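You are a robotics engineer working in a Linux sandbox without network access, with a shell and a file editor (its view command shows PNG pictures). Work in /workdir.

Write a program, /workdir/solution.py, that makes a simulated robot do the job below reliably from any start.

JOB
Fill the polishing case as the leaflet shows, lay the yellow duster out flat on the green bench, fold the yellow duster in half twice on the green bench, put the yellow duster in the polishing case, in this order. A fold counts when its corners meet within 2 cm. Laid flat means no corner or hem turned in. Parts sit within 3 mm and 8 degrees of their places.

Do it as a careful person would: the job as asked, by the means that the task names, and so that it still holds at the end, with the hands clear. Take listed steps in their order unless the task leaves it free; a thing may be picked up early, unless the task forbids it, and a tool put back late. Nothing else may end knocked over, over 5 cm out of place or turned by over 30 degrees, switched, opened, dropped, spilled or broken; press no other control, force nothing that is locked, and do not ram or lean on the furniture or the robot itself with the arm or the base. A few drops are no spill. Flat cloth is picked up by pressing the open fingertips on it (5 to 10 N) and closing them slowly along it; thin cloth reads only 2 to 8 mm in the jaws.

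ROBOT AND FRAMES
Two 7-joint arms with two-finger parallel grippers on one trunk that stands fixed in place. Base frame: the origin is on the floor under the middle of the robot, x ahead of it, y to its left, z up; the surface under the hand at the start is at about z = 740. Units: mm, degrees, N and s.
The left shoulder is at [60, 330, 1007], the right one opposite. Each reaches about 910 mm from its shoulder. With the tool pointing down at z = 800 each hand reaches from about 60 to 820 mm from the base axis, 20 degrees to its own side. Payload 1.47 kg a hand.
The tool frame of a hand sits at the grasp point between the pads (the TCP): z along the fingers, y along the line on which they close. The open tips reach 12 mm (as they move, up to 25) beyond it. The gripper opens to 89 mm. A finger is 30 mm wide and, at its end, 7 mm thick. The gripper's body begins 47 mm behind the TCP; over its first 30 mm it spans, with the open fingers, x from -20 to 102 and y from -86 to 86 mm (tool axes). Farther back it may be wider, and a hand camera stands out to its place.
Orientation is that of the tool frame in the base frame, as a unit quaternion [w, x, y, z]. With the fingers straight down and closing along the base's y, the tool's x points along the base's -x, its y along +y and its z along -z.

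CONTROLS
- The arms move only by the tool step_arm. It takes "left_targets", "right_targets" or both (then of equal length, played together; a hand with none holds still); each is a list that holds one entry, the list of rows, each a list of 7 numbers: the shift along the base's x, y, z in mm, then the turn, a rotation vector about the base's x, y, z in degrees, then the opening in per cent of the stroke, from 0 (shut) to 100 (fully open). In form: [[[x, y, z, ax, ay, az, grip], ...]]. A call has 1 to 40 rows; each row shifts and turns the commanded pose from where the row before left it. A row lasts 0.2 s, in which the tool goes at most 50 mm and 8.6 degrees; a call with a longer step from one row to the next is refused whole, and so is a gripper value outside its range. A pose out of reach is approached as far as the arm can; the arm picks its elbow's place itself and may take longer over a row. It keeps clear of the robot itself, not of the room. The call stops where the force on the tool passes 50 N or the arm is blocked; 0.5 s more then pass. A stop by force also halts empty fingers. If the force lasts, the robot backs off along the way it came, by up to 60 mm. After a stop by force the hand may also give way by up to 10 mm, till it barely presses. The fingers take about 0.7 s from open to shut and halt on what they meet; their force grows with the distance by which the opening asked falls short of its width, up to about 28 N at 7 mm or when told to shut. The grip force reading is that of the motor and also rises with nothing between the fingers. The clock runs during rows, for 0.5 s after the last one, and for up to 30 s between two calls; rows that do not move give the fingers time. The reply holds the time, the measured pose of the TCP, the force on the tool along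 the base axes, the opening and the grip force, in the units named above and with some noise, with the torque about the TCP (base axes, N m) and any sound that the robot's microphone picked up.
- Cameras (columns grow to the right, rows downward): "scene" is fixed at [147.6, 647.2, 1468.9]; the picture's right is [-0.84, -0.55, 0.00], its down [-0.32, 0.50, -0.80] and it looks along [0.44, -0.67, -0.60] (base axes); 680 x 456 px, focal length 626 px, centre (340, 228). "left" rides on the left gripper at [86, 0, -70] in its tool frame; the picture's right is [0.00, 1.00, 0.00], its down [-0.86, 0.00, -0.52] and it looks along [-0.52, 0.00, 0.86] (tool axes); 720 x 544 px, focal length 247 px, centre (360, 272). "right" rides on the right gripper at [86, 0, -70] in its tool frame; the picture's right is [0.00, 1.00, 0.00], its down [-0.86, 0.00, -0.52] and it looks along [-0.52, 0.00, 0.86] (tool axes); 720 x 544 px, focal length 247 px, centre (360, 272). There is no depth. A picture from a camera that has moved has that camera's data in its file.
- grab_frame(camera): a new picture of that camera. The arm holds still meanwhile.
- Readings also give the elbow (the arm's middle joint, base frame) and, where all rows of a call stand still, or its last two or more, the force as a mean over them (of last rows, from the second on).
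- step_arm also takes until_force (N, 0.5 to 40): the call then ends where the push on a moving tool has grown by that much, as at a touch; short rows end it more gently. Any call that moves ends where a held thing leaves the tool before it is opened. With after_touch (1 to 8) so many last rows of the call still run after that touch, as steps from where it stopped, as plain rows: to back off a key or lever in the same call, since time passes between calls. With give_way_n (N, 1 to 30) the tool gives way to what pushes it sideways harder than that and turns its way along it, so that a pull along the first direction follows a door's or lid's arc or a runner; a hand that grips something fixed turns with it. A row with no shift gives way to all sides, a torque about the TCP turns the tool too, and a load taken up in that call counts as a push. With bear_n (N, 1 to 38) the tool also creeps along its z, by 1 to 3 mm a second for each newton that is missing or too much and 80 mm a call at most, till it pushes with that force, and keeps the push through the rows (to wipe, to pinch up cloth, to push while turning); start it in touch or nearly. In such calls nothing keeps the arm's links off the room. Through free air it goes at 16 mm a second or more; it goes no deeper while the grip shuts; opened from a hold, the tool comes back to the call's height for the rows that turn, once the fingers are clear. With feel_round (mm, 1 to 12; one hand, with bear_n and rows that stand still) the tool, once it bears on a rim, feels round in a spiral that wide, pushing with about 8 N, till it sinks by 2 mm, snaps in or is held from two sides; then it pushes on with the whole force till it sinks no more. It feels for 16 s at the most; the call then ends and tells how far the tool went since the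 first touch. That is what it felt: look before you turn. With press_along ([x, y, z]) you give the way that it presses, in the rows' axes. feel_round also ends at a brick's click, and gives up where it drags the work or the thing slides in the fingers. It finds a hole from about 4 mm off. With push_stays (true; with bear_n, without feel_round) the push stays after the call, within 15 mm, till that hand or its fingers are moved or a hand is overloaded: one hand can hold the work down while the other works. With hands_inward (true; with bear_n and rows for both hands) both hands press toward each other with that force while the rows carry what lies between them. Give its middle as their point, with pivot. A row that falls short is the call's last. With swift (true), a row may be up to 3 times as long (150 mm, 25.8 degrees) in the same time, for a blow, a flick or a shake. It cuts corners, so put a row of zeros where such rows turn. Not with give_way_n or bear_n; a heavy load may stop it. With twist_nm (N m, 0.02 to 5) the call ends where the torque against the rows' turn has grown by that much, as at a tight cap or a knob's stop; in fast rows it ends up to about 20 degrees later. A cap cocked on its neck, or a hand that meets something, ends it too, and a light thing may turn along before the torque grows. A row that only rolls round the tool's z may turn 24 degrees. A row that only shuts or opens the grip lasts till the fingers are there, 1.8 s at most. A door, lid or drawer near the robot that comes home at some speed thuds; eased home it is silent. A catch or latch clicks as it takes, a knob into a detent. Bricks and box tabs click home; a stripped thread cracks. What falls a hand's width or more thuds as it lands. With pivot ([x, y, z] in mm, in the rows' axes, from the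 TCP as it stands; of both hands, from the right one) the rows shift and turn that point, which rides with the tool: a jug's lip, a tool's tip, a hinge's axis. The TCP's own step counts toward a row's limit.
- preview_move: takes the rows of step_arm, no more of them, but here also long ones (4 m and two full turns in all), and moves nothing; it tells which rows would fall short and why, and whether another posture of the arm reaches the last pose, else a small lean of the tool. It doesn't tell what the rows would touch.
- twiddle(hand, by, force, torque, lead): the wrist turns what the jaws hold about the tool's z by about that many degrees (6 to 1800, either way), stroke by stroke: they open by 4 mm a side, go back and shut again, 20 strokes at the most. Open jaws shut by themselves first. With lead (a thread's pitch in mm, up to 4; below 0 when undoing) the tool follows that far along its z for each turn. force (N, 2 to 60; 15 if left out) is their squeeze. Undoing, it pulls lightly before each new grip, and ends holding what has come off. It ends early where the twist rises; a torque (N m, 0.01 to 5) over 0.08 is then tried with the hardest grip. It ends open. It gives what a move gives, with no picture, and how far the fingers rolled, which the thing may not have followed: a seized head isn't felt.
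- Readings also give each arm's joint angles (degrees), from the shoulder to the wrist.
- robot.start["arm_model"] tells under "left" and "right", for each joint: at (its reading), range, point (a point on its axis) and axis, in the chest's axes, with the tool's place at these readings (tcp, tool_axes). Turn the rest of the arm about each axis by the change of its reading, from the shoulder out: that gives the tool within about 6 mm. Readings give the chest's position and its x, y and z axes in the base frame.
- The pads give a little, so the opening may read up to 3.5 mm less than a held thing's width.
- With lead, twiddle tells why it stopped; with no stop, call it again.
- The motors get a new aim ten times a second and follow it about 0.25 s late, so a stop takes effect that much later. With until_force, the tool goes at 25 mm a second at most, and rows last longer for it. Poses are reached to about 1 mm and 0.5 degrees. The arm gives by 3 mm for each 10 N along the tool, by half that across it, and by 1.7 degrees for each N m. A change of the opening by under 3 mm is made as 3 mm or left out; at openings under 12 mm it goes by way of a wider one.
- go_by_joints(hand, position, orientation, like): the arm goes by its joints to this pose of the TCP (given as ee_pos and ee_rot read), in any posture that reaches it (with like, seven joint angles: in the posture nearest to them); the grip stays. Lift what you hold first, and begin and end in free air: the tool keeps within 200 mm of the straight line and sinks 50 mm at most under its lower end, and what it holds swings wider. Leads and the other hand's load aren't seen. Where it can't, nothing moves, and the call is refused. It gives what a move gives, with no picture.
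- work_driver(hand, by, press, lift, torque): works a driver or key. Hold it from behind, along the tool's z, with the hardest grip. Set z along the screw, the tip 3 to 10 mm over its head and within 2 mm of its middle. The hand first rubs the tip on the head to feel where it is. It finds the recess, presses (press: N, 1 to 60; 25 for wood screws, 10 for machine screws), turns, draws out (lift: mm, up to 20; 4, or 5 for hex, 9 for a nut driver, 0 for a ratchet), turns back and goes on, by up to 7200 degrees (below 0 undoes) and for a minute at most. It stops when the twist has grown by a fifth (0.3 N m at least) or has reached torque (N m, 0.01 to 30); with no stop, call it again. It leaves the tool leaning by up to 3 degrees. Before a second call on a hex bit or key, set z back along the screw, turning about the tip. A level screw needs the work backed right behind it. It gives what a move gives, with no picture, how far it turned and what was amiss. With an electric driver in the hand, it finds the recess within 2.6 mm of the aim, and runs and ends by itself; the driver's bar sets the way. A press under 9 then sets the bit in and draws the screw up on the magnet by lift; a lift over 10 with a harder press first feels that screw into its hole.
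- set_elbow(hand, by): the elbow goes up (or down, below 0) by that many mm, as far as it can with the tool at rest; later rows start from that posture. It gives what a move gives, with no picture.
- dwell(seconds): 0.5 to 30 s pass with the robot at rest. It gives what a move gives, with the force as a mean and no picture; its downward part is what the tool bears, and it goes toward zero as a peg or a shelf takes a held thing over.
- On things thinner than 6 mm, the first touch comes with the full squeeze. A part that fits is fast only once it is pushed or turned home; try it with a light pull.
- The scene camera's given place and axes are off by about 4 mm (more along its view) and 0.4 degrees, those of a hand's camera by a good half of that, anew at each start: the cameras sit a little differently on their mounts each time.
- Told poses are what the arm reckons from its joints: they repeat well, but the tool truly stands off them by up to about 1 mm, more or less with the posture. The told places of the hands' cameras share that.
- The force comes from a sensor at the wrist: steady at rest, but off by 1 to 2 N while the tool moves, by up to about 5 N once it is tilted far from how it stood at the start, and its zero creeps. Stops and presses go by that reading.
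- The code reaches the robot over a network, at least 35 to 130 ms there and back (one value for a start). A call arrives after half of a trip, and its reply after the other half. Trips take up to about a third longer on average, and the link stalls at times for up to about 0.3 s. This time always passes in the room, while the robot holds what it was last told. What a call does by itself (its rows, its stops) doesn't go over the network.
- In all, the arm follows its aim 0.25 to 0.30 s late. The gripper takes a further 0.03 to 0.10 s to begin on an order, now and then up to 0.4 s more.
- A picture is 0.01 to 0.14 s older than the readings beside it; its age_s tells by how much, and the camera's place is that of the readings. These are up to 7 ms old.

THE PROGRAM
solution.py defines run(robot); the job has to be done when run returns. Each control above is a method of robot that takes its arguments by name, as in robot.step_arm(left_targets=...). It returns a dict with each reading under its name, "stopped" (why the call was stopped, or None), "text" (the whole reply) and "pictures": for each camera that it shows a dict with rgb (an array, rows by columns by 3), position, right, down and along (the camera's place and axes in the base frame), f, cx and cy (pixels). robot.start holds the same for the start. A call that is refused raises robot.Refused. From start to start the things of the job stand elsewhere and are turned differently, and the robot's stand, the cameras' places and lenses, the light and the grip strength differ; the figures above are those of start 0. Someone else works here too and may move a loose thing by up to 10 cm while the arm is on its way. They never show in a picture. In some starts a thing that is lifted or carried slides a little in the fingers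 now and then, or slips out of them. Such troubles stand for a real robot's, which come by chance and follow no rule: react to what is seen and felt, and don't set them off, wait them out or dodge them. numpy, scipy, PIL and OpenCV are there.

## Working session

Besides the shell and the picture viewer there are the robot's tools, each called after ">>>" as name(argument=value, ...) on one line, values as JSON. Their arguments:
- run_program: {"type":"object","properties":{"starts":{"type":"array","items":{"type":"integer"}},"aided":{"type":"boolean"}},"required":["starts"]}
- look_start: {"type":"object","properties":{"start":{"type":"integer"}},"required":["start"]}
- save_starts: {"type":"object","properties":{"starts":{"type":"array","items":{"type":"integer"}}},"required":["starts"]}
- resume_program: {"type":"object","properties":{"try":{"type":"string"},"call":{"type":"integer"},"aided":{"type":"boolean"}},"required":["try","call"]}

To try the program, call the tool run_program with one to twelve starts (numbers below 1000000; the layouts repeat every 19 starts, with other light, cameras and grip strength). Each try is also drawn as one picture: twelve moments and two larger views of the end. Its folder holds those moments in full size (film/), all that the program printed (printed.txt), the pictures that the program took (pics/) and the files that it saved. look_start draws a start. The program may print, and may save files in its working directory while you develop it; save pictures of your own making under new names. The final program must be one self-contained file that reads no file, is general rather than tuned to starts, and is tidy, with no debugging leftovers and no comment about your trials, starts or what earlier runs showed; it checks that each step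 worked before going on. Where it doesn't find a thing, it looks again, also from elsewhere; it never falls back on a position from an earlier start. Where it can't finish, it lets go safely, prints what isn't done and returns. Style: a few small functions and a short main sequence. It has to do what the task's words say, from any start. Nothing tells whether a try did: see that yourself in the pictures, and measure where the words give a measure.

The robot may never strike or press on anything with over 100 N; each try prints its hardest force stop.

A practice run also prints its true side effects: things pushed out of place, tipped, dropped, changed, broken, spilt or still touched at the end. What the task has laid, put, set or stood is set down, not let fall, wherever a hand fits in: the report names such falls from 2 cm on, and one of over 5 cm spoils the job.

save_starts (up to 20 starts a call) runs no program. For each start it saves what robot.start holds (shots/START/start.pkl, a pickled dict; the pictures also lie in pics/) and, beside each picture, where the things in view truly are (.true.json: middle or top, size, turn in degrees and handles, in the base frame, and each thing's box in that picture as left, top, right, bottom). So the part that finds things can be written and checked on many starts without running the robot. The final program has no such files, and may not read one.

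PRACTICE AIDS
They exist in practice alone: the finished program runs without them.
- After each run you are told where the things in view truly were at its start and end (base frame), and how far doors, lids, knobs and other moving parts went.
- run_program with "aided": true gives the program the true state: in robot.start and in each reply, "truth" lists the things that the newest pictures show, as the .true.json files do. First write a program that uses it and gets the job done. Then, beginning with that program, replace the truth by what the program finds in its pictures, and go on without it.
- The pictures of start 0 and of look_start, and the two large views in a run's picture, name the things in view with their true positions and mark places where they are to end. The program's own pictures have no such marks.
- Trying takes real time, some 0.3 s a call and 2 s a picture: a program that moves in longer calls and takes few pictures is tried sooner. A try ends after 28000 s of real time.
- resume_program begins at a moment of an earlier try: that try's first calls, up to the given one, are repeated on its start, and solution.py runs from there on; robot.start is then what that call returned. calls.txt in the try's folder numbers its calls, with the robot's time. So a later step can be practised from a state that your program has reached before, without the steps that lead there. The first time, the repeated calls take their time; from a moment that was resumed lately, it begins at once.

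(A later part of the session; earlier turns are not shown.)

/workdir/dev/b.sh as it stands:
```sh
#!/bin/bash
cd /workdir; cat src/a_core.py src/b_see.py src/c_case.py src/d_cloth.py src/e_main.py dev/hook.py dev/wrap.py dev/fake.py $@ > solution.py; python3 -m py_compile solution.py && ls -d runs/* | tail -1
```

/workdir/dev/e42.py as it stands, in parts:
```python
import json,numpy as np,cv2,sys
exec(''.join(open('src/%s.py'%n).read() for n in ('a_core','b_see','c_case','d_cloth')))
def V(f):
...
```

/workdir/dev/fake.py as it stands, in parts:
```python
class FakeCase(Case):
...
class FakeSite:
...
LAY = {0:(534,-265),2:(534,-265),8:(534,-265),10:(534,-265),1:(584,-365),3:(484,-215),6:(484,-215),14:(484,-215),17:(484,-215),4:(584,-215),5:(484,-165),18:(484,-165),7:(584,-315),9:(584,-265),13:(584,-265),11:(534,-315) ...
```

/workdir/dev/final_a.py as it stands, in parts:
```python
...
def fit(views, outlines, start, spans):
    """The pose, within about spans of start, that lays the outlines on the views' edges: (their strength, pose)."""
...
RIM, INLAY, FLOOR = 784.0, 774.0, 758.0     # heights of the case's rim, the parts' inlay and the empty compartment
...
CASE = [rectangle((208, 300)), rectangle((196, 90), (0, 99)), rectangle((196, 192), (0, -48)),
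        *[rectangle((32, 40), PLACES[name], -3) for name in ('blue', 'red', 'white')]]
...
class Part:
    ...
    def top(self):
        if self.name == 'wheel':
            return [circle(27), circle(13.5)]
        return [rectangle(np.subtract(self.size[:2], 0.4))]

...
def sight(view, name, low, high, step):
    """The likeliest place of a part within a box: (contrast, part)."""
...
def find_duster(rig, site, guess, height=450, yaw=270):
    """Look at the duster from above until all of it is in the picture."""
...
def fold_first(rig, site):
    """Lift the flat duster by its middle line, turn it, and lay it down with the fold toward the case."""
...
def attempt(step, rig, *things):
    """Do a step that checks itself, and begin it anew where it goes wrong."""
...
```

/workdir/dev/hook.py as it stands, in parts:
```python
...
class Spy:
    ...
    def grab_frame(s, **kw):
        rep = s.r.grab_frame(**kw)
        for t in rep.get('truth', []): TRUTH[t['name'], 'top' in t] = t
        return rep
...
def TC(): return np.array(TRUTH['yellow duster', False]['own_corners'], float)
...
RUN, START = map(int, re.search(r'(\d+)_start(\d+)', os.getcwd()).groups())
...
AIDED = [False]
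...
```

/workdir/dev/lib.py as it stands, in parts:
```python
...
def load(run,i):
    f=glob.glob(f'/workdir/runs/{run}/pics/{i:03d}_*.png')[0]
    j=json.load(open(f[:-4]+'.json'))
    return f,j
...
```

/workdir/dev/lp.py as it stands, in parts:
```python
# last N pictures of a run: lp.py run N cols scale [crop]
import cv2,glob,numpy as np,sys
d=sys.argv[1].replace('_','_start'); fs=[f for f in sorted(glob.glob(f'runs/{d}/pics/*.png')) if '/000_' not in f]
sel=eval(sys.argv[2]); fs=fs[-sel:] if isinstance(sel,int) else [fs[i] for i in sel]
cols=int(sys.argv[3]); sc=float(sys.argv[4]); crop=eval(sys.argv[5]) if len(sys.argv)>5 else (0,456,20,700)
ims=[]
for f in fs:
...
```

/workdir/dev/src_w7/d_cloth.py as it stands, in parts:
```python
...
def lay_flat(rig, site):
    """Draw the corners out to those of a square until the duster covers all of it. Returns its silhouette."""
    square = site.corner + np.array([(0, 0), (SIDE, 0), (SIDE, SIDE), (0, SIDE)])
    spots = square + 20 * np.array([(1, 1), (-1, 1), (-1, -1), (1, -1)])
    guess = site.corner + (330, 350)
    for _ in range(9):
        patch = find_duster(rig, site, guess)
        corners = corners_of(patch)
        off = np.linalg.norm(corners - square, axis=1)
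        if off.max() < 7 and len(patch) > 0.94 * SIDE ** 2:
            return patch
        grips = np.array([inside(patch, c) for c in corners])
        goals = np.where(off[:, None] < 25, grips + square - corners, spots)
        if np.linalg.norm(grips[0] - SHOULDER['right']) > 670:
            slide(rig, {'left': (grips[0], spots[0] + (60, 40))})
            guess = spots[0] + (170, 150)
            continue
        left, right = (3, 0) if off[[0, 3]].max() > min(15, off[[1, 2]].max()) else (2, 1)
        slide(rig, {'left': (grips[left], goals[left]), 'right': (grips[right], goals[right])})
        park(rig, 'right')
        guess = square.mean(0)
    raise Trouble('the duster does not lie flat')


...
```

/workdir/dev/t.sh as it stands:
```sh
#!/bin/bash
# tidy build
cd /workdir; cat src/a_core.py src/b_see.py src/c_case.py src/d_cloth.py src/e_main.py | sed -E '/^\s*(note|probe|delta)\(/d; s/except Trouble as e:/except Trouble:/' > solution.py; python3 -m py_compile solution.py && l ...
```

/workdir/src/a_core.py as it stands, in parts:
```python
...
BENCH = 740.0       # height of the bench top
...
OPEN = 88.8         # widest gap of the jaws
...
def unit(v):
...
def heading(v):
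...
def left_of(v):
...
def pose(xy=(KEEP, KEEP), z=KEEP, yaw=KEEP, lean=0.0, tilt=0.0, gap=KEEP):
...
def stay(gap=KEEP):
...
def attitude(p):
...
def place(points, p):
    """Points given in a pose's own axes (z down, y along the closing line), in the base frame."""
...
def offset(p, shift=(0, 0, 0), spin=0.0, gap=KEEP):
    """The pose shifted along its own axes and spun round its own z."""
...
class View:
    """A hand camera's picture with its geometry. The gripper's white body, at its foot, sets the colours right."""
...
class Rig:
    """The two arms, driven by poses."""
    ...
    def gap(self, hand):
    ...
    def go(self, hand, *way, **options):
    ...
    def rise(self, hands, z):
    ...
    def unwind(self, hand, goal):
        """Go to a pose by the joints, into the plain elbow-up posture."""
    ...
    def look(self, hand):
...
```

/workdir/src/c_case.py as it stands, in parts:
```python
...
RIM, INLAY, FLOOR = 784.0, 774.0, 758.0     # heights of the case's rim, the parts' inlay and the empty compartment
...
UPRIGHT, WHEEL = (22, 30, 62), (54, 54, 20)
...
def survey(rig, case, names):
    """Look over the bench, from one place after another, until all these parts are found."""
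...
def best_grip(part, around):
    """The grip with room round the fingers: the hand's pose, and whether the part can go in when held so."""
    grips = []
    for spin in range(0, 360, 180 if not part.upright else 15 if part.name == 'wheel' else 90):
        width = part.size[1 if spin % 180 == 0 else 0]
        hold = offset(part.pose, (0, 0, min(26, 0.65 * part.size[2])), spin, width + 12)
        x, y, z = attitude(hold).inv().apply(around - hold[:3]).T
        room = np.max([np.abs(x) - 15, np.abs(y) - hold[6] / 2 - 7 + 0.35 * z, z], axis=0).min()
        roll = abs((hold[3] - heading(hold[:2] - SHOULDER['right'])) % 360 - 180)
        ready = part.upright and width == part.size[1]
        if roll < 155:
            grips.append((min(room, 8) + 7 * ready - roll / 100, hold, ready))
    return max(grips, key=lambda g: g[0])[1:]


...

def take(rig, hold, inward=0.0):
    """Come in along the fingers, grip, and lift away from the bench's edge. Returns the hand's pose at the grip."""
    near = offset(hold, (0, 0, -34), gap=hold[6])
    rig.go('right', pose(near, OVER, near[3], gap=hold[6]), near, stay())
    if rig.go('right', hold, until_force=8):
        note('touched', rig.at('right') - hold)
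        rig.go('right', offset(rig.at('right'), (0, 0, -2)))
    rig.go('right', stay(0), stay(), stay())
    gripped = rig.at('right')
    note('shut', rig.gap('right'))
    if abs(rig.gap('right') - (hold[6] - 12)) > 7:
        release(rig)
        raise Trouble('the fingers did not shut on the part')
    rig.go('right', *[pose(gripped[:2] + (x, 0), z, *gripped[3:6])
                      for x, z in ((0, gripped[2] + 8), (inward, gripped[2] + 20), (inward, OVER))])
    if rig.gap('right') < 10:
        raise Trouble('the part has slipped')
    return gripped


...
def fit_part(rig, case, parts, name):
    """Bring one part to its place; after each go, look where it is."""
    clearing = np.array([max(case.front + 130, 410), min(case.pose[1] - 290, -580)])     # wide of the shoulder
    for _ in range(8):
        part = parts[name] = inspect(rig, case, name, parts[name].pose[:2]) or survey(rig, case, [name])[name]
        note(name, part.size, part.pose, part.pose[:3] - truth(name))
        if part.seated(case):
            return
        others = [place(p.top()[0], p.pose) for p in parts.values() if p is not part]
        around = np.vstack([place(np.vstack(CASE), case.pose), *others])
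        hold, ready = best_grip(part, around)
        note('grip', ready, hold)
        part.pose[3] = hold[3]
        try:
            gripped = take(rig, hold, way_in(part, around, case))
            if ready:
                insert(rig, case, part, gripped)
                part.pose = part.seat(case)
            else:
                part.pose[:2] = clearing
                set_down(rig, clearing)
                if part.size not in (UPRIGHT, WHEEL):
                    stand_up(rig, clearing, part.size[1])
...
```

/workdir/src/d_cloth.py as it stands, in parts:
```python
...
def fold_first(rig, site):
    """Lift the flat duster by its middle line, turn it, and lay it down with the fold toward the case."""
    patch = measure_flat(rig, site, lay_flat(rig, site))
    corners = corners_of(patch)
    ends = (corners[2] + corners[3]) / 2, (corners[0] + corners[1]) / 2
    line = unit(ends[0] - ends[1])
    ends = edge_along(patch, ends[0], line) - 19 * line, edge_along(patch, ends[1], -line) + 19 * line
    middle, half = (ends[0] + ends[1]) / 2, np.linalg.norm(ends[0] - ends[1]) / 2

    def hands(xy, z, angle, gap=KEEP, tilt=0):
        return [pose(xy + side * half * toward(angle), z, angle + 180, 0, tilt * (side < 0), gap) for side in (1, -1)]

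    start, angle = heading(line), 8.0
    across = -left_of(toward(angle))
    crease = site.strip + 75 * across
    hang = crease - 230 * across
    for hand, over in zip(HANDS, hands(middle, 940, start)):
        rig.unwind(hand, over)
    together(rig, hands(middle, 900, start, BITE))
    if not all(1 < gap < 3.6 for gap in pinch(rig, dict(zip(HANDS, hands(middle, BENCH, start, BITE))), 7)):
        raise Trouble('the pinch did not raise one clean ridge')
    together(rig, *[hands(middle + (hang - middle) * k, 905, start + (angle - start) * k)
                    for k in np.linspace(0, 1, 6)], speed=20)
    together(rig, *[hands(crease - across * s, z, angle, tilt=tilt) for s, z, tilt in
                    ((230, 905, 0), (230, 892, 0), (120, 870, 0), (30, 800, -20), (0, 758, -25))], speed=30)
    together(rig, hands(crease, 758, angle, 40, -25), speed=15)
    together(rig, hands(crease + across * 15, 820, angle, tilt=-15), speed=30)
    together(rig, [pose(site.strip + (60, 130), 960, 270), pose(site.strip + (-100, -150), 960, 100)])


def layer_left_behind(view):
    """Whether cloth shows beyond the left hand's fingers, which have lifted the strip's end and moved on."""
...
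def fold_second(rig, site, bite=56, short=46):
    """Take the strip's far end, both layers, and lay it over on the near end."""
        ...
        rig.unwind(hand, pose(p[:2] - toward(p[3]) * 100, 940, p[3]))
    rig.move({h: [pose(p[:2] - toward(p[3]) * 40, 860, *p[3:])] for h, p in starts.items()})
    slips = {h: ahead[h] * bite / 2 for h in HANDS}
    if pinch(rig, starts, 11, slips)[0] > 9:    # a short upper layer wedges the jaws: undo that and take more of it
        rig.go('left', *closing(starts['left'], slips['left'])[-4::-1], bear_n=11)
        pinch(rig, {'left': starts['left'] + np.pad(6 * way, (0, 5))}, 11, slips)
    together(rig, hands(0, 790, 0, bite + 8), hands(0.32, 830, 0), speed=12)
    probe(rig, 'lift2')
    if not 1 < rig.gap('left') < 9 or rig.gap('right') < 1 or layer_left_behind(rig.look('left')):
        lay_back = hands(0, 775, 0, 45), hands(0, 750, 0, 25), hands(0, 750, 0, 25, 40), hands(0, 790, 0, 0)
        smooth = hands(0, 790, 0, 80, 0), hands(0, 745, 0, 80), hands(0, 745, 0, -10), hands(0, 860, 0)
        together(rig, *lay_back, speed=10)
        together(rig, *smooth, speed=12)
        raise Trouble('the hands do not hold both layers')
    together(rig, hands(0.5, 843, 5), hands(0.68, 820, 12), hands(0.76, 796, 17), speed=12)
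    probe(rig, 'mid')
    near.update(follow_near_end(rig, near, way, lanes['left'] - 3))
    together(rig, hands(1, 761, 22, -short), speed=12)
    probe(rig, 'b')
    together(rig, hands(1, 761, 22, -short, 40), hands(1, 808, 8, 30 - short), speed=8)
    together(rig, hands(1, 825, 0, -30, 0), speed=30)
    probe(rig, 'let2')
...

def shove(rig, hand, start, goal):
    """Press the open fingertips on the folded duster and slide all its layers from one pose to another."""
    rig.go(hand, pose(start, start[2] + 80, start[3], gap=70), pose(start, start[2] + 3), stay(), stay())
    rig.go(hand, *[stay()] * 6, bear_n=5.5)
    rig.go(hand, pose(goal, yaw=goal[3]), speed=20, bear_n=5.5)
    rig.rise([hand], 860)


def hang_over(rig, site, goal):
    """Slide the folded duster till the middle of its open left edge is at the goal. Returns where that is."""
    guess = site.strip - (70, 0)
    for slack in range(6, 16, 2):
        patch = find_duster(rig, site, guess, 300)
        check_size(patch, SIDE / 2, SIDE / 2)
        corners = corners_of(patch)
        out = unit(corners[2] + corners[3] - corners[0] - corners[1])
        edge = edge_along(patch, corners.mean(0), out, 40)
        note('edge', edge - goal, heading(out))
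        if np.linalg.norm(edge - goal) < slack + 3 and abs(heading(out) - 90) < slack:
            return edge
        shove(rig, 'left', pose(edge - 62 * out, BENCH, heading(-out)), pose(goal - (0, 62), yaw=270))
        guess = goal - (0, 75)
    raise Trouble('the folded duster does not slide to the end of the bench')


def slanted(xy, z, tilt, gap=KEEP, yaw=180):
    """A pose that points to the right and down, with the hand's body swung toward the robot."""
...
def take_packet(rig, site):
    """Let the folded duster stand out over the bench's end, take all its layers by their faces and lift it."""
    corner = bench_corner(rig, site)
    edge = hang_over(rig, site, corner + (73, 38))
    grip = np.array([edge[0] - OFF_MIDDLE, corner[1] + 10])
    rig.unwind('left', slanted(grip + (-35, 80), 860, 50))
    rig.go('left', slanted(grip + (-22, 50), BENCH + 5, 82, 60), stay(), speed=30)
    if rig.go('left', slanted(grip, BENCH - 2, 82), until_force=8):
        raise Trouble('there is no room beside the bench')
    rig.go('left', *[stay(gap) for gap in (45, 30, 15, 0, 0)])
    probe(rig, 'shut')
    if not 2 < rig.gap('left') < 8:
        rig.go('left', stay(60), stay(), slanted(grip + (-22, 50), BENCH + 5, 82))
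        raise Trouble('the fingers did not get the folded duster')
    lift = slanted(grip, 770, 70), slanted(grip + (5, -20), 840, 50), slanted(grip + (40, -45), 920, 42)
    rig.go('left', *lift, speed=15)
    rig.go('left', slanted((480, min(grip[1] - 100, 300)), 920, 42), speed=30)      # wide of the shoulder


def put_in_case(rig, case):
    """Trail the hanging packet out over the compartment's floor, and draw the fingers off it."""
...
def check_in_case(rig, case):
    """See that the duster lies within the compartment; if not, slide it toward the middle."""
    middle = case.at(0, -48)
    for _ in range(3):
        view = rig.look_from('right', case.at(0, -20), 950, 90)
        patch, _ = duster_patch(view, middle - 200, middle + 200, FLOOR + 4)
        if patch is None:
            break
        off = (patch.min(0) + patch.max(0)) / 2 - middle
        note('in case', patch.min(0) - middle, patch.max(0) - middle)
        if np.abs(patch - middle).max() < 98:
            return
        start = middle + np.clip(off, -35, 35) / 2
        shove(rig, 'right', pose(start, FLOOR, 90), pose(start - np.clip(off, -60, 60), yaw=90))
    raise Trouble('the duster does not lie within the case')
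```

```bash
cd /workdir; python3 dev/e35.py 205 2>/dev/null | grep T1-B1 | grep -v "^  " | cut -c1-40
```

```text
319 T1-B1 -7,6 T2-B2 -9,4 B2-far 0,24 | 
320 T1-B1 -9,6 T2-B2 -10,4 B2-far 2,26 |
321 T1-B1 -10,8 T2-B2 -9,5 B2-far -2,26 
322 T1-B1 -6,8 T2-B2 -5,6 B2-far -1,19 |
323 T1-B1 -6,6 T2-B2 -6,1 B2-far 3,26 | 
324 T1-B1 -6,6 T2-B2 -5,1 B2-far -1,27 |
325 T1-B1 -10,9 T2-B2 -7,9 B2-far -2,14 
326 T1-B1 -10,4 T2-B2 -8,3 B2-far 0,22 |
327 T1-B1 -9,5 T2-B2 -8,3 B2-far 1,24 | 
328 T1-B1 -11,6 T2-B2 -9,3 B2-far 0,26 |
329 T1-B1 -7,5 T2-B2 -7,4 B2-far -1,20 |
330 T1-B1 -6,8 T2-B2 -6,2 B2-far -3,26 |
```

```bash
cd /workdir; cat > dev/x_r.py <<'EOF'
def show(rig, site, tag):
    c = TC(); u = unit((c[2] - c[1])[:2]); R = np.array([[u[0], u[1], 0], [-u[1], u[0], 0], [0, 0, 1]])
    print(tag, 'T1-B1', ((c[0] - c[1]) @ R.T).round().tolist(), 'T2-B2', ((c[3] - c[2]) @ R.T).round().tolist(), c.round().astype(int).tolist())
def run(robot):
    global lay_flat
    AIDED[0] = True
    rig = Rig(Spy(robot)); case = FakeCase(*LAY[START % 19]); site = FakeSite(case)
    rig.robot.grab_frame(camera='left'); c = TC(); print(c.round().tolist())
    if np.linalg.norm(c[0] - c[1]) > 200:
        lay_flat = lambda rig, site: find_duster(rig, site, site.corner + 150)
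        fold_first(rig, site)
        find_duster(rig, site, site.strip, 300)
    show(rig, site, 'F1')
    rig.go('left', pose(c[0, :2] + (0, 150), 830, 270, 30)) if False else None
EOF
dev/b.sh dev/x_r.py
```

```text
runs/207_start352
```

>>> resume_program(try="207_start346", call=221, aided=true)

```text
start 346: the program ran to its end; ended at 357 s after 1 calls; force stops 0; side effects: none; picture: runs/208_start346/film.png
truly, at the start (base frame, mm): white compound bar middle [398.0, -209.0, 783.0], turned -22.0 degrees; red compound bar middle [407.0, -101.0, 783.0], turned 65.0 degrees; blue compound bar middle [426.0, -266.0, 783.0], turned -4.0 degrees; hard buffing wheel middle [404.0, -334.0, 762.0], turned -163.0 degrees; yellow duster middle [706.0, 368.0, 753.0], its own corners [[589.0, 299.0, 741.0], [807.0, 291.0, 741.0], [812.0, 448.0, 741.0], [611.0, 458.0, 741.0]], 39% lying open; green bench top [745.0, -142.0, 740.0], turned -90.0 degrees; polishing case top [584.0, -167.0, 758.0], turned -90.0 degrees; polishing board middle [542.0, -215.0, 746.0], turned -90.0 degrees; polishing case middle [584.0, -215.0, 779.0], turned -90.0 degrees
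truly, at the end (base frame, mm): white compound bar middle [508.0, -313.0, 805.0], turned -90.0 degrees; red compound bar middle [548.0, -312.0, 805.0], turned 90.0 degrees; blue compound bar middle [588.0, -313.0, 805.0], turned -90.0 degrees; hard buffing wheel middle [646.0, -313.0, 784.0], turned -170.0 degrees; yellow duster middle [534.0, 73.0, 742.0], its own corners [[367.0, 126.0, 742.0], [375.0, 120.0, 741.0], [675.0, 159.0, 741.0], [668.0, 161.0, 742.0]], 53% lying open; green bench top [745.0, -142.0, 740.0], turned -90.0 degrees; polishing case top [584.0, -167.0, 758.0], turned -90.0 degrees; polishing board middle [542.0, -215.0, 746.0], turned -90.0 degrees; polishing case middle [584.0, -215.0, 779.0], turned -90.0 degrees; polishing leaflet middle [857.0, -187.0, 873.0], turned -88.0 degrees
[[367.0, 126.0, 742.0], [375.0, 120.0, 741.0], [675.0, 159.0, 741.0], [668.0, 161.0, 742.0]]
F1 T1-B1 [-7.0, 7.0, 1.0] T2-B2 [-7.0, 3.0, 1.0] [[367, 126, 742], [375, 120, 741], [675, 159, 741], [668, 161, 742]]
```

```bash
cd /workdir; cat > dev/x_r.py <<'EOF'
_probe = probe
def probe(rig, tag, *more):
    _probe(rig, tag, *more); c = TC(); print(tag, (c[[1, 2, 3]] - c[0]).round().astype(int).tolist(), 'T1', c[0].round().astype(int).tolist())
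def run(robot):
    AIDED[0] = True
    rig = Rig(Spy(robot)); case = FakeCase(*LAY[START % 19]); site = FakeSite(case); site.front = 352
    fold_second(rig, site)
    take_packet(rig, site); probe(rig, 'carried')
    put_in_case(rig, case)
    check_in_case(rig, case); probe(rig, 'end')
EOF
python3 - <<'EOF'
p='/workdir/src/d_cloth.py'; s=open(p).read()
s=s.replace("""    rig.go('left', *[stay(gap) for gap in (45, 30, 15, 0, 0)])
""","""    probe(rig, 'in')
    rig.go('left', *[stay(gap) for gap in (45, 30, 15, 0, 0)])
""").replace("""    rig.unwind('left', slanted(grip + (-35, 80), 860, 50))
""","""    probe(rig, 'hung')
    rig.unwind('left', slanted(grip + (-35, 80), 860, 50))
""").replace("""    rig.go('left', *lift, speed=15)
""","""    rig.go('left', *lift, speed=15)
    probe(rig, 'lifted')
""")
open(p,'w').write(s)
EOF
dev/b.sh dev/x_r.py
```

```text
runs/208_start346
```

>>> resume_program(try="207_start346", call=221, aided=true)

```text
start 346: the program ran to its end; ended at 475 s after 76 calls; force stops 0; side effects: none; picture: runs/209_start346/film.png
truly, at the start (base frame, mm): white compound bar middle [398.0, -209.0, 783.0], turned -22.0 degrees; red compound bar middle [407.0, -101.0, 783.0], turned 65.0 degrees; blue compound bar middle [426.0, -266.0, 783.0], turned -4.0 degrees; hard buffing wheel middle [404.0, -334.0, 762.0], turned -163.0 degrees; yellow duster middle [706.0, 368.0, 753.0], its own corners [[589.0, 299.0, 741.0], [807.0, 291.0, 741.0], [812.0, 448.0, 741.0], [611.0, 458.0, 741.0]], 39% lying open; green bench top [745.0, -142.0, 740.0], turned -90.0 degrees; polishing case top [584.0, -167.0, 758.0], turned -90.0 degrees; polishing board middle [542.0, -215.0, 746.0], turned -90.0 degrees; polishing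 case middle [584.0, -215.0, 779.0], turned -90.0 degrees
truly, at the end (base frame, mm): white compound bar middle [508.0, -313.0, 805.0], turned -90.0 degrees; red compound bar middle [548.0, -312.0, 805.0], turned 90.0 degrees; blue compound bar middle [588.0, -313.0, 805.0], turned -90.0 degrees; hard buffing wheel middle [646.0, -313.0, 784.0], turned -170.0 degrees; yellow duster middle [583.0, -162.0, 764.0], its own corners [[523.0, -88.0, 759.0], [531.0, -91.0, 759.0], [565.0, -92.0, 773.0], [565.0, -100.0, 773.0]], 24% lying open; green bench top [745.0, -142.0, 740.0], turned -90.0 degrees; polishing case top [584.0, -167.0, 758.0], turned -90.0 degrees; polishing case middle [584.0, -215.0, 779.0], turned -90.0 degrees; polishing board middle [542.0, -215.0, 746.0], turned -90.0 degrees; polishing leaflet middle [857.0, -187.0, 873.0], turned -88.0 degrees
truly, parts that move: brown carton back bottom flap turns from 90 (shut) to 0 (open) degrees: 0 at the start, 0 to 0 on the way, 0 at the end; brown carton back wall turns from 90 (shut) to 0 (open) degrees: 178 at the start, 178 to 178 on the way, 178 at the end
b0 [[8, -6, -1], [308, 33, -1], [301, 35, 0]] T1 [367, 126, 742]
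lift2 [[8, -6, 0], [196, 17, 76], [197, 19, 82]] T1 [374, 129, 741]
mid [[8, -6, 0], [68, 2, 51], [67, 4, 57]] T1 [374, 129, 741]
b [[8, -5, 0], [54, 7, 18], [52, 9, 23]] T1 [372, 128, 741]
let2 [[9, -5, 0], [71, 1, 5], [73, -1, 11]] T1 [371, 128, 741]
pat [[8, -5, 0], [49, 2, 17], [45, -9, 17]] T1 [372, 129, 741]
F2 [52] -8,5 41,7^17 37,-4^17; F2 [51] -9,5 37,7^21 35,-2^22; hung [[9, -5, 0], [46, 2, 21], [44, -7, 22]] T1 [369, 536, 731]
in [[9, -5, 0], [46, 2, 21], [44, -7, 22]] T1 [369, 536, 731]
shut [[9, -5, -2], [46, 1, 2], [45, -8, 1]] T1 [370, 537, 744]
lifted [[8, -2, -4], [46, 1, 2], [44, -6, -5]] T1 [409, 485, 932]
carried [[9, -1, -3], [46, 1, 2], [45, -5, -4]] T1 [434, 314, 936]
laid [[8, -1, -3], [46, 1, 2], [45, -5, -4]] T1 [522, -109, 791]
case [46] -8,3 34,-1^14 34,-9^14; end [[8, -3, 0], [42, -4, 14], [42, -12, 14]] T1 [523, -88, 759]
```

```bash
cd /workdir; ls runs/209_start346/pics | grep png | tr '\n' ' '; python3 dev/lp.py 209_346 "[2,3,4,5,6,7,8,9,10,11,12,13]" 4 0.75 "(110,400,160,560)"; grep -n "fold_second\|pinch" runs/209_start346/joints.txt | cut -c1-200
```

```text
259_left.png 262_left.png 263_left.png 271_left.png 273_left.png 276_left.png 278_left.png 280_right.png 282_left.png 285_left.png 288_left.png 300_left.png 304_left.png 307_left.png 315_left.png 316_left.png 320_left.png 323_left.png 325_left.png 327_left.png 330_left.png 339_right.png 340_left.png 3:365 fold_second [646 170 884] g56.0 f-0.5 [17 32 -3 86 2 64 110] | [675 -16 884] g56.4 f-0.3 [24 48 1 62 10 68 104] 
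4:367 pinch [651 130 767] g56.0 f-0.5 [20 45 -2 85 3 52 113] | [672 21 769] g56.4 f-0.9 [27 59 1 60 10 57 106] 
5:368 pinch [652 130 763] g56.8 f8.9 [20 46 -2 85 3 51 113] | [673 24 764] g57.2 f8.6 [27 60 1 59 10 57 106] 
6:371 pinch [628 126 766] g6.4 f10.6 [21 43 -2 89 4 52 113] | [648 22 768] g14.8 f13.0 [28 53 1 72 11 51 105] 
7:374 fold_second [572 124 845] g6.0 f-0.7 [21 23 0 108 7 48 112] | [594 12 841] g14.8 f-0.2 [25 36 4 90 15 50 102] 
9:379 fold_second [436 108 818] g5.2 f-0.8 [31 2 -1 148 -26 14 150] | [460 -4 818] g14.8 f0.2 [34 14 6 137 16 7 106] 
12:384 fold_second [417 112 784] g5.2 f0.2 [96 14 -60 156 -7 -2 141] | [438 0 784] g14.8 f0.6 [41 18 3 143 16 -7 108] 
13:387 fold_second [393 110 831] g40.0 f-0.1 [153 10 -117 150 16 26 119] | [414 -2 830] g39.6 f-0.5 [33 8 9 138 20 20 107] 
14:389 fold_second [410 112 848] g0.0 f-0.5 [149 4 -118 141 12 38 118] | [431 0 848] g0.0 f-0.3 [31 10 7 128 20 35 106] 
15:392 fold_second [392 118 768] g0.0 f-0.2 [155 -14 -127 147 -18 23 139] | [413 7 770] g0.0 f2.9 [31 20 10 132 24 22 102] 
16:394 fold_second [392 116 884] g0.0 f-0.2 [149 19 -119 142 28 49 106] | [411 6 881] g0.0 f-0.5 [32 5 8 129 19 39 109] 
17:395 fold_second [391 117 884] g0.0 f-0.4 [149 19 -119 142 28 49 106] | [412 -96 924] g0.0 f-0.6 [28 -6 5 131 1 55 117] 
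```

View /workdir/dev/a.png

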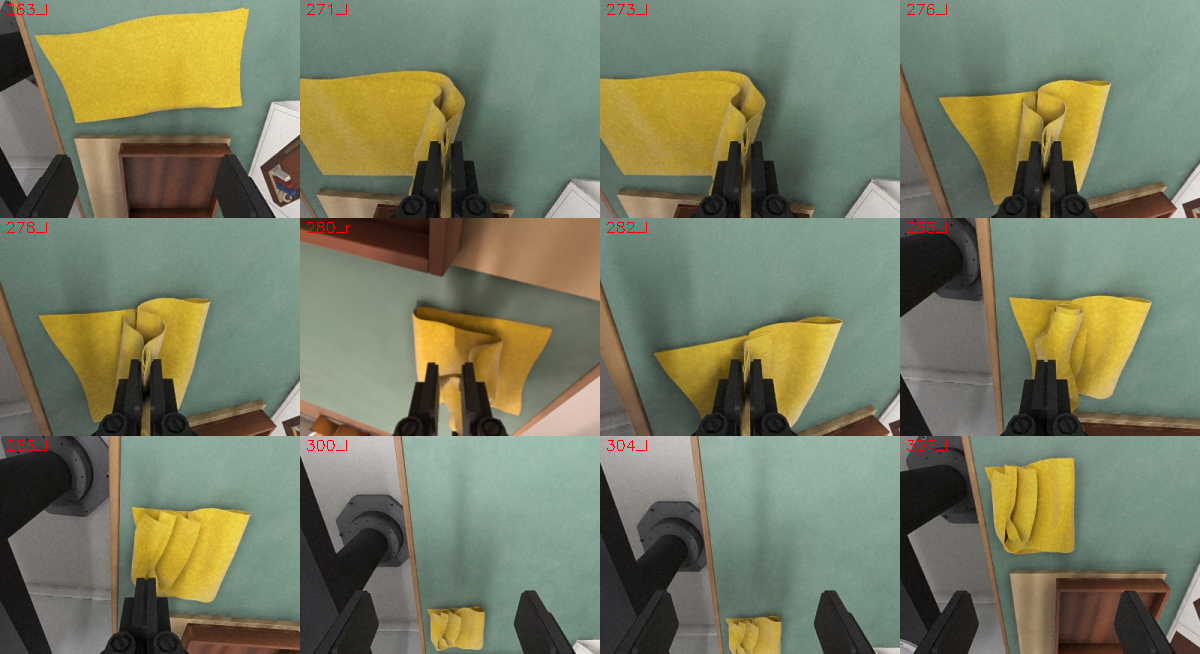

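```bash
cd /workdir; cat > dev/e43.py <<'EOF'
import json,numpy as np,cv2,glob,sys,re
ims=[]
for d in sorted(glob.glob('runs/20[5679]_*')):
    fs=sorted(f for f in glob.glob(d+'/pics/*.png') if '/000_' not in f)
    J=[json.load(open(f.replace('.png','.json'))) for f in fs]
    idx=[i for i,(f,j) in enumerate(zip(fs,J)) if 'right' in f and j['position'][2]<880 and j['along'][1]>0.6 and abs(j['right'][2])>0.2]
    if not idx: continue
    i=idx[-1]
    k=[m for m in range(i) if 'left' in fs[m] and 905<J[m]['position'][2]<935][-1]
    g=''
    try:
        p=[json.loads(l) for l in open(d+'/probes.txt')]; g=' %.0f %.0f'%tuple([q for q in p if q[0]=='lift2'][-1][4])
    except Exception: pass
    a=cv2.imread(fs[k])[170:350,280:460]
    a=np.ascontiguousarray(a); cv2.putText(a,d[5:8]+'_'+d[-3:]+g,(3,12),0,0.45,(0,0,255)); ims.append(a)
c=7
while len(ims)%c: ims.append(ims[0]*0)
cv2.imwrite('dev/a.png',np.vstack([np.hstack(ims[i:i+c]) for i in range(0,len(ims),c)]))
EOF
python3 dev/e43.py
```

```text
(no output)
```

View /workdir/dev/a.png

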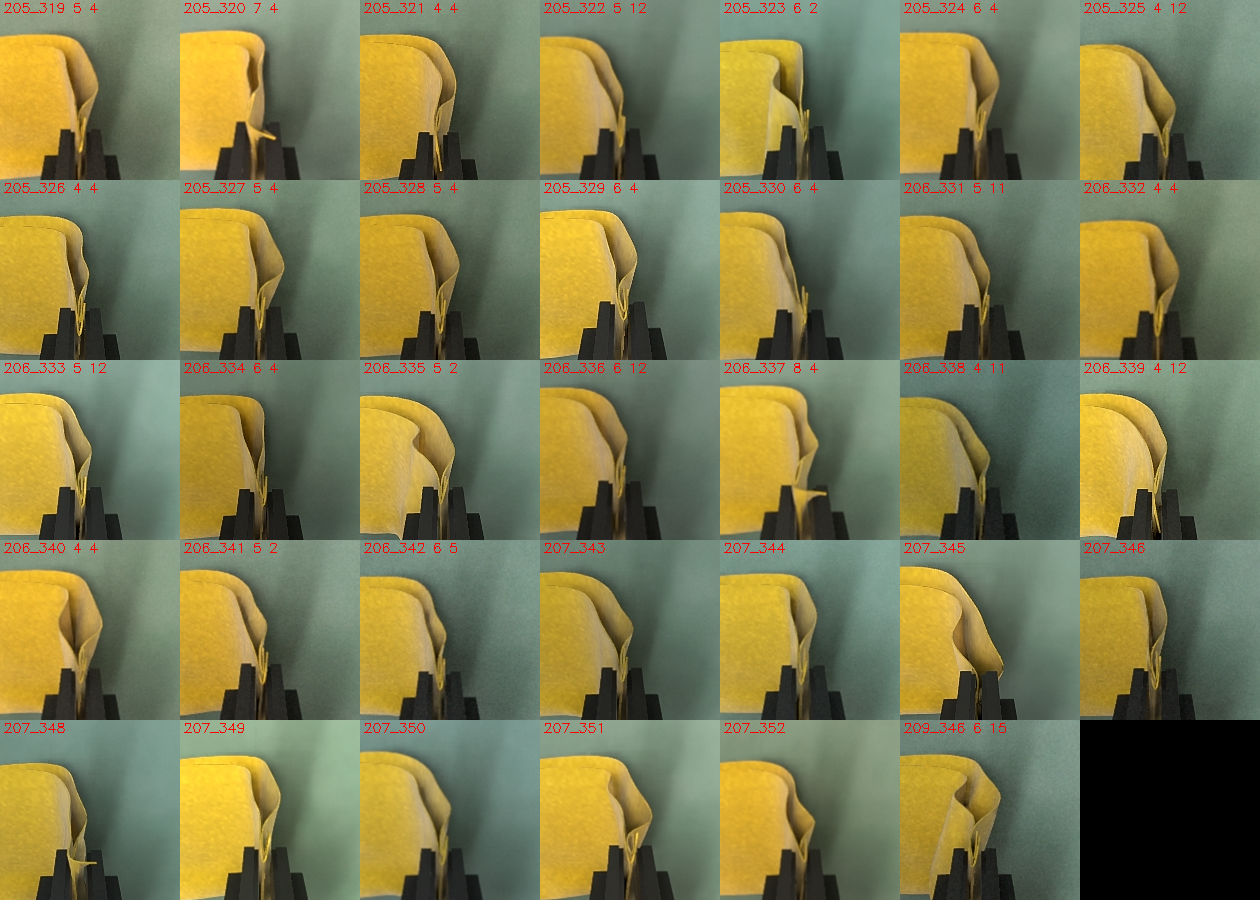

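```bash
cd /workdir; python3 - <<'EOF'
import cv2,numpy as np
a=cv2.imread('runs/207_start346/film.png'); print(a.shape)
b=cv2.imread('runs/207_start346/pics/330_right.png')[40:280,230:470]
c=cv2.imread('runs/207_start346/film/11_489s.png'); print(c.shape)
def crop(im):
    r,g,bl=[im[...,i].astype(float) for i in (2,1,0)]
    m=((np.minimum(r,1.7*g-0.7*r)-bl)/(r+g+bl+30)>0.2).astype(np.uint8)
    n,l,s,ce=cv2.connectedComponentsWithStats(m); k=s[1:,4].argmax()+1; x,y=ce[k].astype(int)
    return im[max(0,y-70):y+70,max(0,x-70):x+70]
cv2.imwrite('dev/a.png',np.hstack([cv2.resize(i,(480,480),interpolation=cv2.INTER_CUBIC) for i in (b,crop(c),crop(a[600:,:640]))]))
EOF
```

```text
(1000, 1280, 3)
(400, 640, 3)
```

View /workdir/dev/a.png

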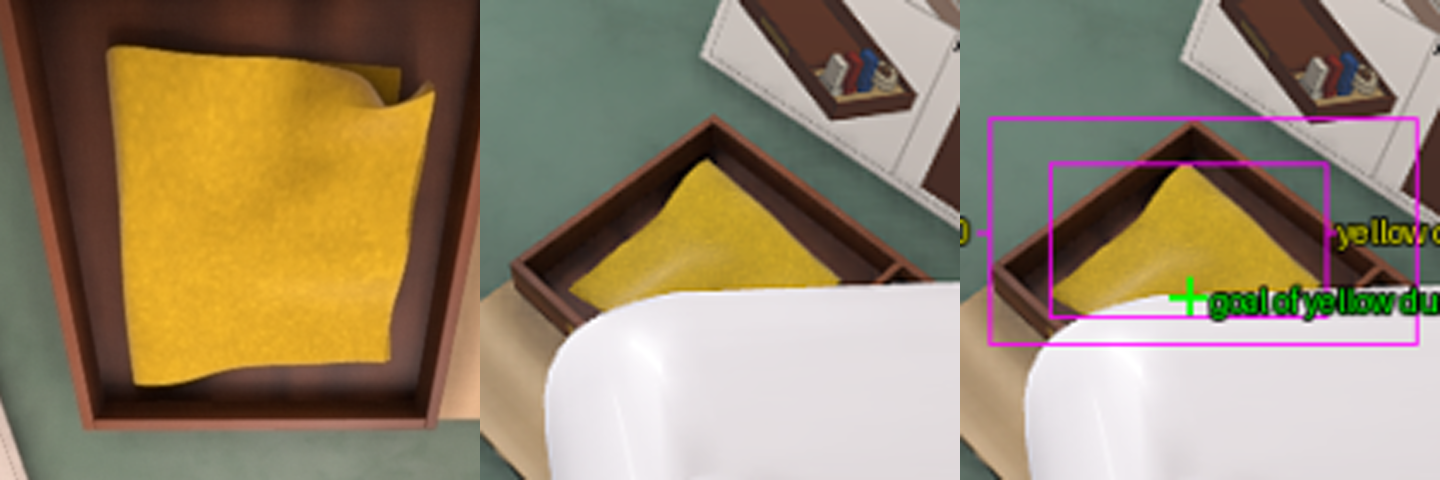

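```bash
cd /workdir; grep -h -A1 "^touched" runs/19[0-9]_*/notes.txt runs/20[0-9]_*/notes.txt | grep -v "^--" | paste - - | head -30; cat > dev/e44.py <<'EOF'
import json,numpy as np,cv2,sys
def note(*a): pass
exec(''.join(open('src/%s.py'%n).read() for n in ('a_core','b_see','c_case')))
def V(f):
    j=json.load(open(f.replace('.png','.json'))); j['rgb']=cv2.imread(f)[...,::-1]
    return View(j)
cp=pose((484,-165),RIM,180); around=place(np.vstack(CASE),cp)
for n in (105,137,182,201,264,279):
    v=V('runs/207_start347/pics/%03d_right.png'%n); xy=v.origin[:2]
    c,part=sight(v,'blue',xy-65,xy+65,1); _,part.pose=fit([v],part.top(),part.pose,(3,3,16,8))
    width=part.size[1]; hold=offset(part.pose,(0,0,min(26,0.65*part.size[2])),0,width+12)
    x,y,z=attitude(hold).inv().apply(around-hold[:3]).T
    print(n,round(c,2),part.size,part.pose[:4].round(),np.max([np.abs(x) - 15, np.abs(y) - hold[6] / 2 - 7 + 0.35 * z, z], axis=0).min().round(1))
EOF
python3 dev/e44.py; grep -h "^grip False" runs/19[0-9]_*/notes.txt runs/20[0-9]_*/notes.txt | wc -l
```

```text
touched [0.6, -1.2, 5.6, 359.7, -0.1, 0.1, 0.0]	shut 30.00
touched [0.1, -0.6, 9.5, 360.0, 0.1, -0.2, 0.0]	shut 0.00
touched [0.8, 0.7, 14.9, 360.2, -0.1, -0.1, 0.0]	shut 0.00
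touched [0.6, 0.1, 12.8, 360.0, 0.0, -0.3, 0.0]	shut 22.10
touched [-0.6, -0.2, 11.9, 360.3, -0.2, 0.0, 0.0]	shut 22.10
touched [0.5, 0.6, 9.3, 0.1, -0.2, -0.3, 0.0]	shut 0.00
touched [0.8, -0.5, 8.6, -0.5, -0.2, 0.4, 0.0]	shut 0.00
105 0.87 (62, 22, 30) [ 413. -138.  787.  118.] -4.2
137 0.8 (62, 22, 30) [ 410. -140.  787.  114.] -6.4
182 0.79 (62, 22, 30) [ 401. -143.  787.  105.] -14.3
201 0.85 (62, 22, 30) [ 390. -147.  787.   98.] -14.9
264 0.84 (62, 22, 30) [ 387. -145.  787.   92.] -13.9
279 0.84 (62, 22, 30) [ 387. -145.  787.   92.] -13.7
34
```

```bash
cd /workdir; python3 - <<'EOF'
def sub(p,a,b):
    s=open(p).read(); assert s.count(a)==1,(p,a); open(p,'w').write(s.replace(a,b))
s=open('src/d_cloth.py').read(); a=s.index('def shove('); b=s.index('def hang_over(')
open('src/d_cloth.py','w').write(s[:a]+s[b:])
open('src/a_core.py','a').write('''
def shove(rig, hand, start, goal):
    """Press the fingertips on a thing and slide it from one pose to another."""
    rig.go(hand, pose(start, start[2] + 80, start[3], gap=start[6]), pose(start, start[2] + 3), stay(), stay())
    rig.go(hand, *[stay()] * 6, bear_n=5.5)
    rig.go(hand, pose(goal, yaw=goal[3]), speed=20, bear_n=5.5)
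    rig.rise([hand], 860)

''')
sub('src/d_cloth.py',"pose(edge - 62 * out, BENCH, heading(-out))","pose(edge - 62 * out, BENCH, heading(-out), gap=70)")
sub('src/d_cloth.py',"pose(start, FLOOR, 90)","pose(start, FLOOR, 90, gap=70)")
sub('src/c_case.py','''    """The grip with room round the fingers: the hand's pose, and whether the part can go in when held so."""''','''    """The best grip: the hand's pose, the room round its fingers, and whether the part can go in when held so."""''')
sub('src/c_case.py',"roll / 100, hold, ready))","roll / 100, hold, room, ready))")
sub('src/c_case.py','''def take(rig, hold''','''def draw_clear(rig, case, part, around):
    """Slide a lying part away from what leaves the fingers no room."""
    away = part.pose[:2] - around[:, :2]
    goal = part.pose[:2] + 30 * unit(np.sum(away / np.linalg.norm(away, axis=1, keepdims=True) ** 4, axis=0))
    goal[0] = max(goal[0], case.front + 45)
    shove(rig, 'right', pose(part.pose, part.pose[2] + 5, part.pose[3], gap=0), pose(goal, yaw=part.pose[3]))
    part.pose[:2] = goal


def take(rig, hold''')
sub('src/c_case.py','''        hold, ready = best_grip(part, around)
        note('grip', ready, hold)
        part.pose[3] = hold[3]
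        try:
''','''        hold, room, ready = best_grip(part, around)
        note('grip', ready, room, hold)
        part.pose[3] = hold[3]
        try:
            if room < -1 and part.size != UPRIGHT:
                draw_clear(rig, case, part, around)
                continue
''')
sub('src/c_case.py',"    for _ in range(8):\n        part = parts[name]","    for _ in range(9):\n        part = parts[name]")
sub('src/d_cloth.py',"""    middle, half = (ends[0] + ends[1]) / 2, np.linalg.norm(ends[0] - ends[1]) / 2
""","""    middle = (ends[0] + ends[1]) / 2 + 2 * left_of(line)       # the upper half lands a little long
    half = np.linalg.norm(ends[0] - ends[1]) / 2
""")
sub('src/d_cloth.py',"""    if not 1 < rig.gap('left') < 9 or rig.gap('right') < 1 or layer_left_behind(rig.look('left')):""","""    if not (1 < rig.gap('left') < 9 and 1 < rig.gap('right') < 13.5) or layer_left_behind(rig.look('left')):""")
sub('src/d_cloth.py',"the hands do not hold both layers","the hands do not hold both layers cleanly")
EOF
cat > dev/x_r.py <<'EOF'
LOUD = ('TROUBLE', 'grip', 'touched', 'shut', 'near')
def probe(rig, tag, *more):
    if tag == 'lift2': print('gaps', rig.gap('left'), rig.gap('right'))
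    if tag == 'b0': rig.robot.grab_frame(camera='left'); c = TC(); print(tag, (c[[1, 2, 3]] - c[0]).round().astype(int).tolist())
def run(robot):
    AIDED[0] = True
    rig = Rig(Spy(robot)); case = FakeCase(*LAY[START % 19]); site = FakeSite(case); site.front = 352
    if START == 347:
        rig.go('right', stay(OPEN)); case.front = 252
        fit_part(rig, case, survey(rig, case, ['blue']), 'blue'); return
    attempt(fold_second, rig, site)
EOF
dev/b.sh dev/x_r.py; grep -n "grab_frame" runs/207_start347/calls.txt | sed -n 26,32p
```

```text
runs/209_start346
168:168 287.3 s grab_frame
191:191 320.8 s grab_frame
195:195 326.0 s grab_frame
199:199 329.3 s grab_frame
203:203 333.1 s grab_frame
207:207 336.9 s grab_frame
211:211 341.1 s grab_frame
```

>>> resume_program(try="207_start346", call=221, aided=true)

```text
start 346: the program ran to its end; ended at 406 s after 30 calls; force stops 0; side effects: none; picture: runs/210_start346/film.png
truly, at the start (base frame, mm): white compound bar middle [398.0, -209.0, 783.0], turned -22.0 degrees; red compound bar middle [407.0, -101.0, 783.0], turned 65.0 degrees; blue compound bar middle [426.0, -266.0, 783.0], turned -4.0 degrees; hard buffing wheel middle [404.0, -334.0, 762.0], turned -163.0 degrees; yellow duster middle [706.0, 368.0, 753.0], its own corners [[589.0, 299.0, 741.0], [807.0, 291.0, 741.0], [812.0, 448.0, 741.0], [611.0, 458.0, 741.0]], 39% lying open; green bench top [745.0, -142.0, 740.0], turned -90.0 degrees; polishing case top [584.0, -167.0, 758.0], turned -90.0 degrees; polishing board middle [542.0, -215.0, 746.0], turned -90.0 degrees; polishing case middle [584.0, -215.0, 779.0], turned -90.0 degrees
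truly, at the end (base frame, mm): white compound bar middle [508.0, -313.0, 805.0], turned -90.0 degrees; blue compound bar middle [588.0, -313.0, 805.0], turned -90.0 degrees; hard buffing wheel middle [646.0, -313.0, 784.0], turned -170.0 degrees; yellow duster middle [452.0, 64.0, 744.0], its own corners [[371.0, 124.0, 742.0], [380.0, 121.0, 741.0], [376.0, 129.0, 747.0], [371.0, 131.0, 748.0]], 29% lying open; green bench top [745.0, -142.0, 740.0], turned -90.0 degrees; polishing case top [584.0, -167.0, 758.0], turned -90.0 degrees; polishing case middle [584.0, -215.0, 779.0], turned -90.0 degrees
b0 [[8, -6, -1], [308, 33, -1], [301, 35, 0]]
gaps 6.4 4.4
near -9.91 -1.96 -10.71
```

>>> resume_program(try="207_start347", call=86, aided=true)

```text
start 347: the program ran to its end; ended at 411 s after 177 calls; force stops 0; side effects: none; picture: runs/211_start347/film.png
truly, at the start (base frame, mm): white compound bar middle [340.0, -250.0, 783.0], turned -78.0 degrees; red compound bar middle [324.0, -108.0, 783.0], turned -90.0 degrees; blue compound bar middle [334.0, -201.0, 783.0], turned -146.0 degrees; hard buffing wheel middle [298.0, -312.0, 762.0], turned 99.0 degrees; yellow duster middle [607.0, 356.0, 753.0], its own corners [[511.0, 260.0, 741.0], [724.0, 306.0, 741.0], [690.0, 459.0, 741.0], [493.0, 420.0, 741.0]], 40% lying open; green bench top [645.0, -92.0, 740.0], turned -90.0 degrees; polishing case top [484.0, -117.0, 758.0], turned -90.0 degrees; polishing case middle [484.0, -165.0, 779.0], turned -90.0 degrees; polishing board middle [442.0, -165.0, 746.0], turned -90.0 degrees; polishing leaflet middle [756.0, -65.0, 873.0], turned -88.0 degrees
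truly, at the end (base frame, mm): white compound bar middle [340.0, -250.0, 783.0], turned -78.0 degrees; red compound bar middle [324.0, -108.0, 783.0], turned -90.0 degrees; blue compound bar middle [488.0, -260.0, 805.0], turned -90.0 degrees; hard buffing wheel middle [298.0, -312.0, 762.0], turned 99.0 degrees; yellow duster middle [607.0, 356.0, 753.0], its own corners [[511.0, 260.0, 741.0], [724.0, 306.0, 741.0], [690.0, 459.0, 741.0], [493.0, 420.0, 741.0]], 40% lying open; green bench top [645.0, -92.0, 740.0], turned -90.0 degrees; polishing case top [484.0, -115.0, 758.0], turned -90.0 degrees; polishing case middle [484.0, -163.0, 779.0], turned -90.0 degrees; polishing board middle [442.0, -165.0, 746.0], turned -90.0 degrees; polishing leaflet middle [756.0, -65.0, 873.0], turned -88.0 degrees
grip False -4.17 [413.2, -137.6, 767.5, -61.9, -0.0, 0.0, 34.0]
grip False 16.85 [441.7, -134.8, 768.1, 118.1, 0.0, -0.0, 34.0]
shut 22.00
TROUBLE the right hand did not get there: stopped in row 13 (right hand): the held thing left the tool; the commanded pose is now the measured one
grip False 172.88 [414.2, -528.6, 748.2, 174.6, 0.0, 0.0, 34.0]
shut 22.00
shut 22.00
grip False 218.48 [402.6, -575.5, 747.2, -178.4, 0.0, 0.0, 34.0]
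shut 22.00
shut 0.00
TROUBLE the fingers did not shut on the part
grip False 314.45 [399.6, -669.0, 749.6, 174.5, 0.0, 0.0, 34.0]
shut 22.00
shut 22.00
grip True 246.56 [412.8, -577.3, 774.2, 88.8, -0.0, 0.0, 42.0]
shut 30.10
grip True 21.77 [492.2, -260.9, 808.8, 179.0, 0.0, 0.0, 42.0]
shut 30.10
```

```bash
cd /workdir; dev/t.sh; awk 'length>120{print FILENAME": "FNR": "length}' solution.py; cp solution.py dev/final_b.py; grep -n "probe\|note(" solution.py
```

```text
runs/211_start347
```

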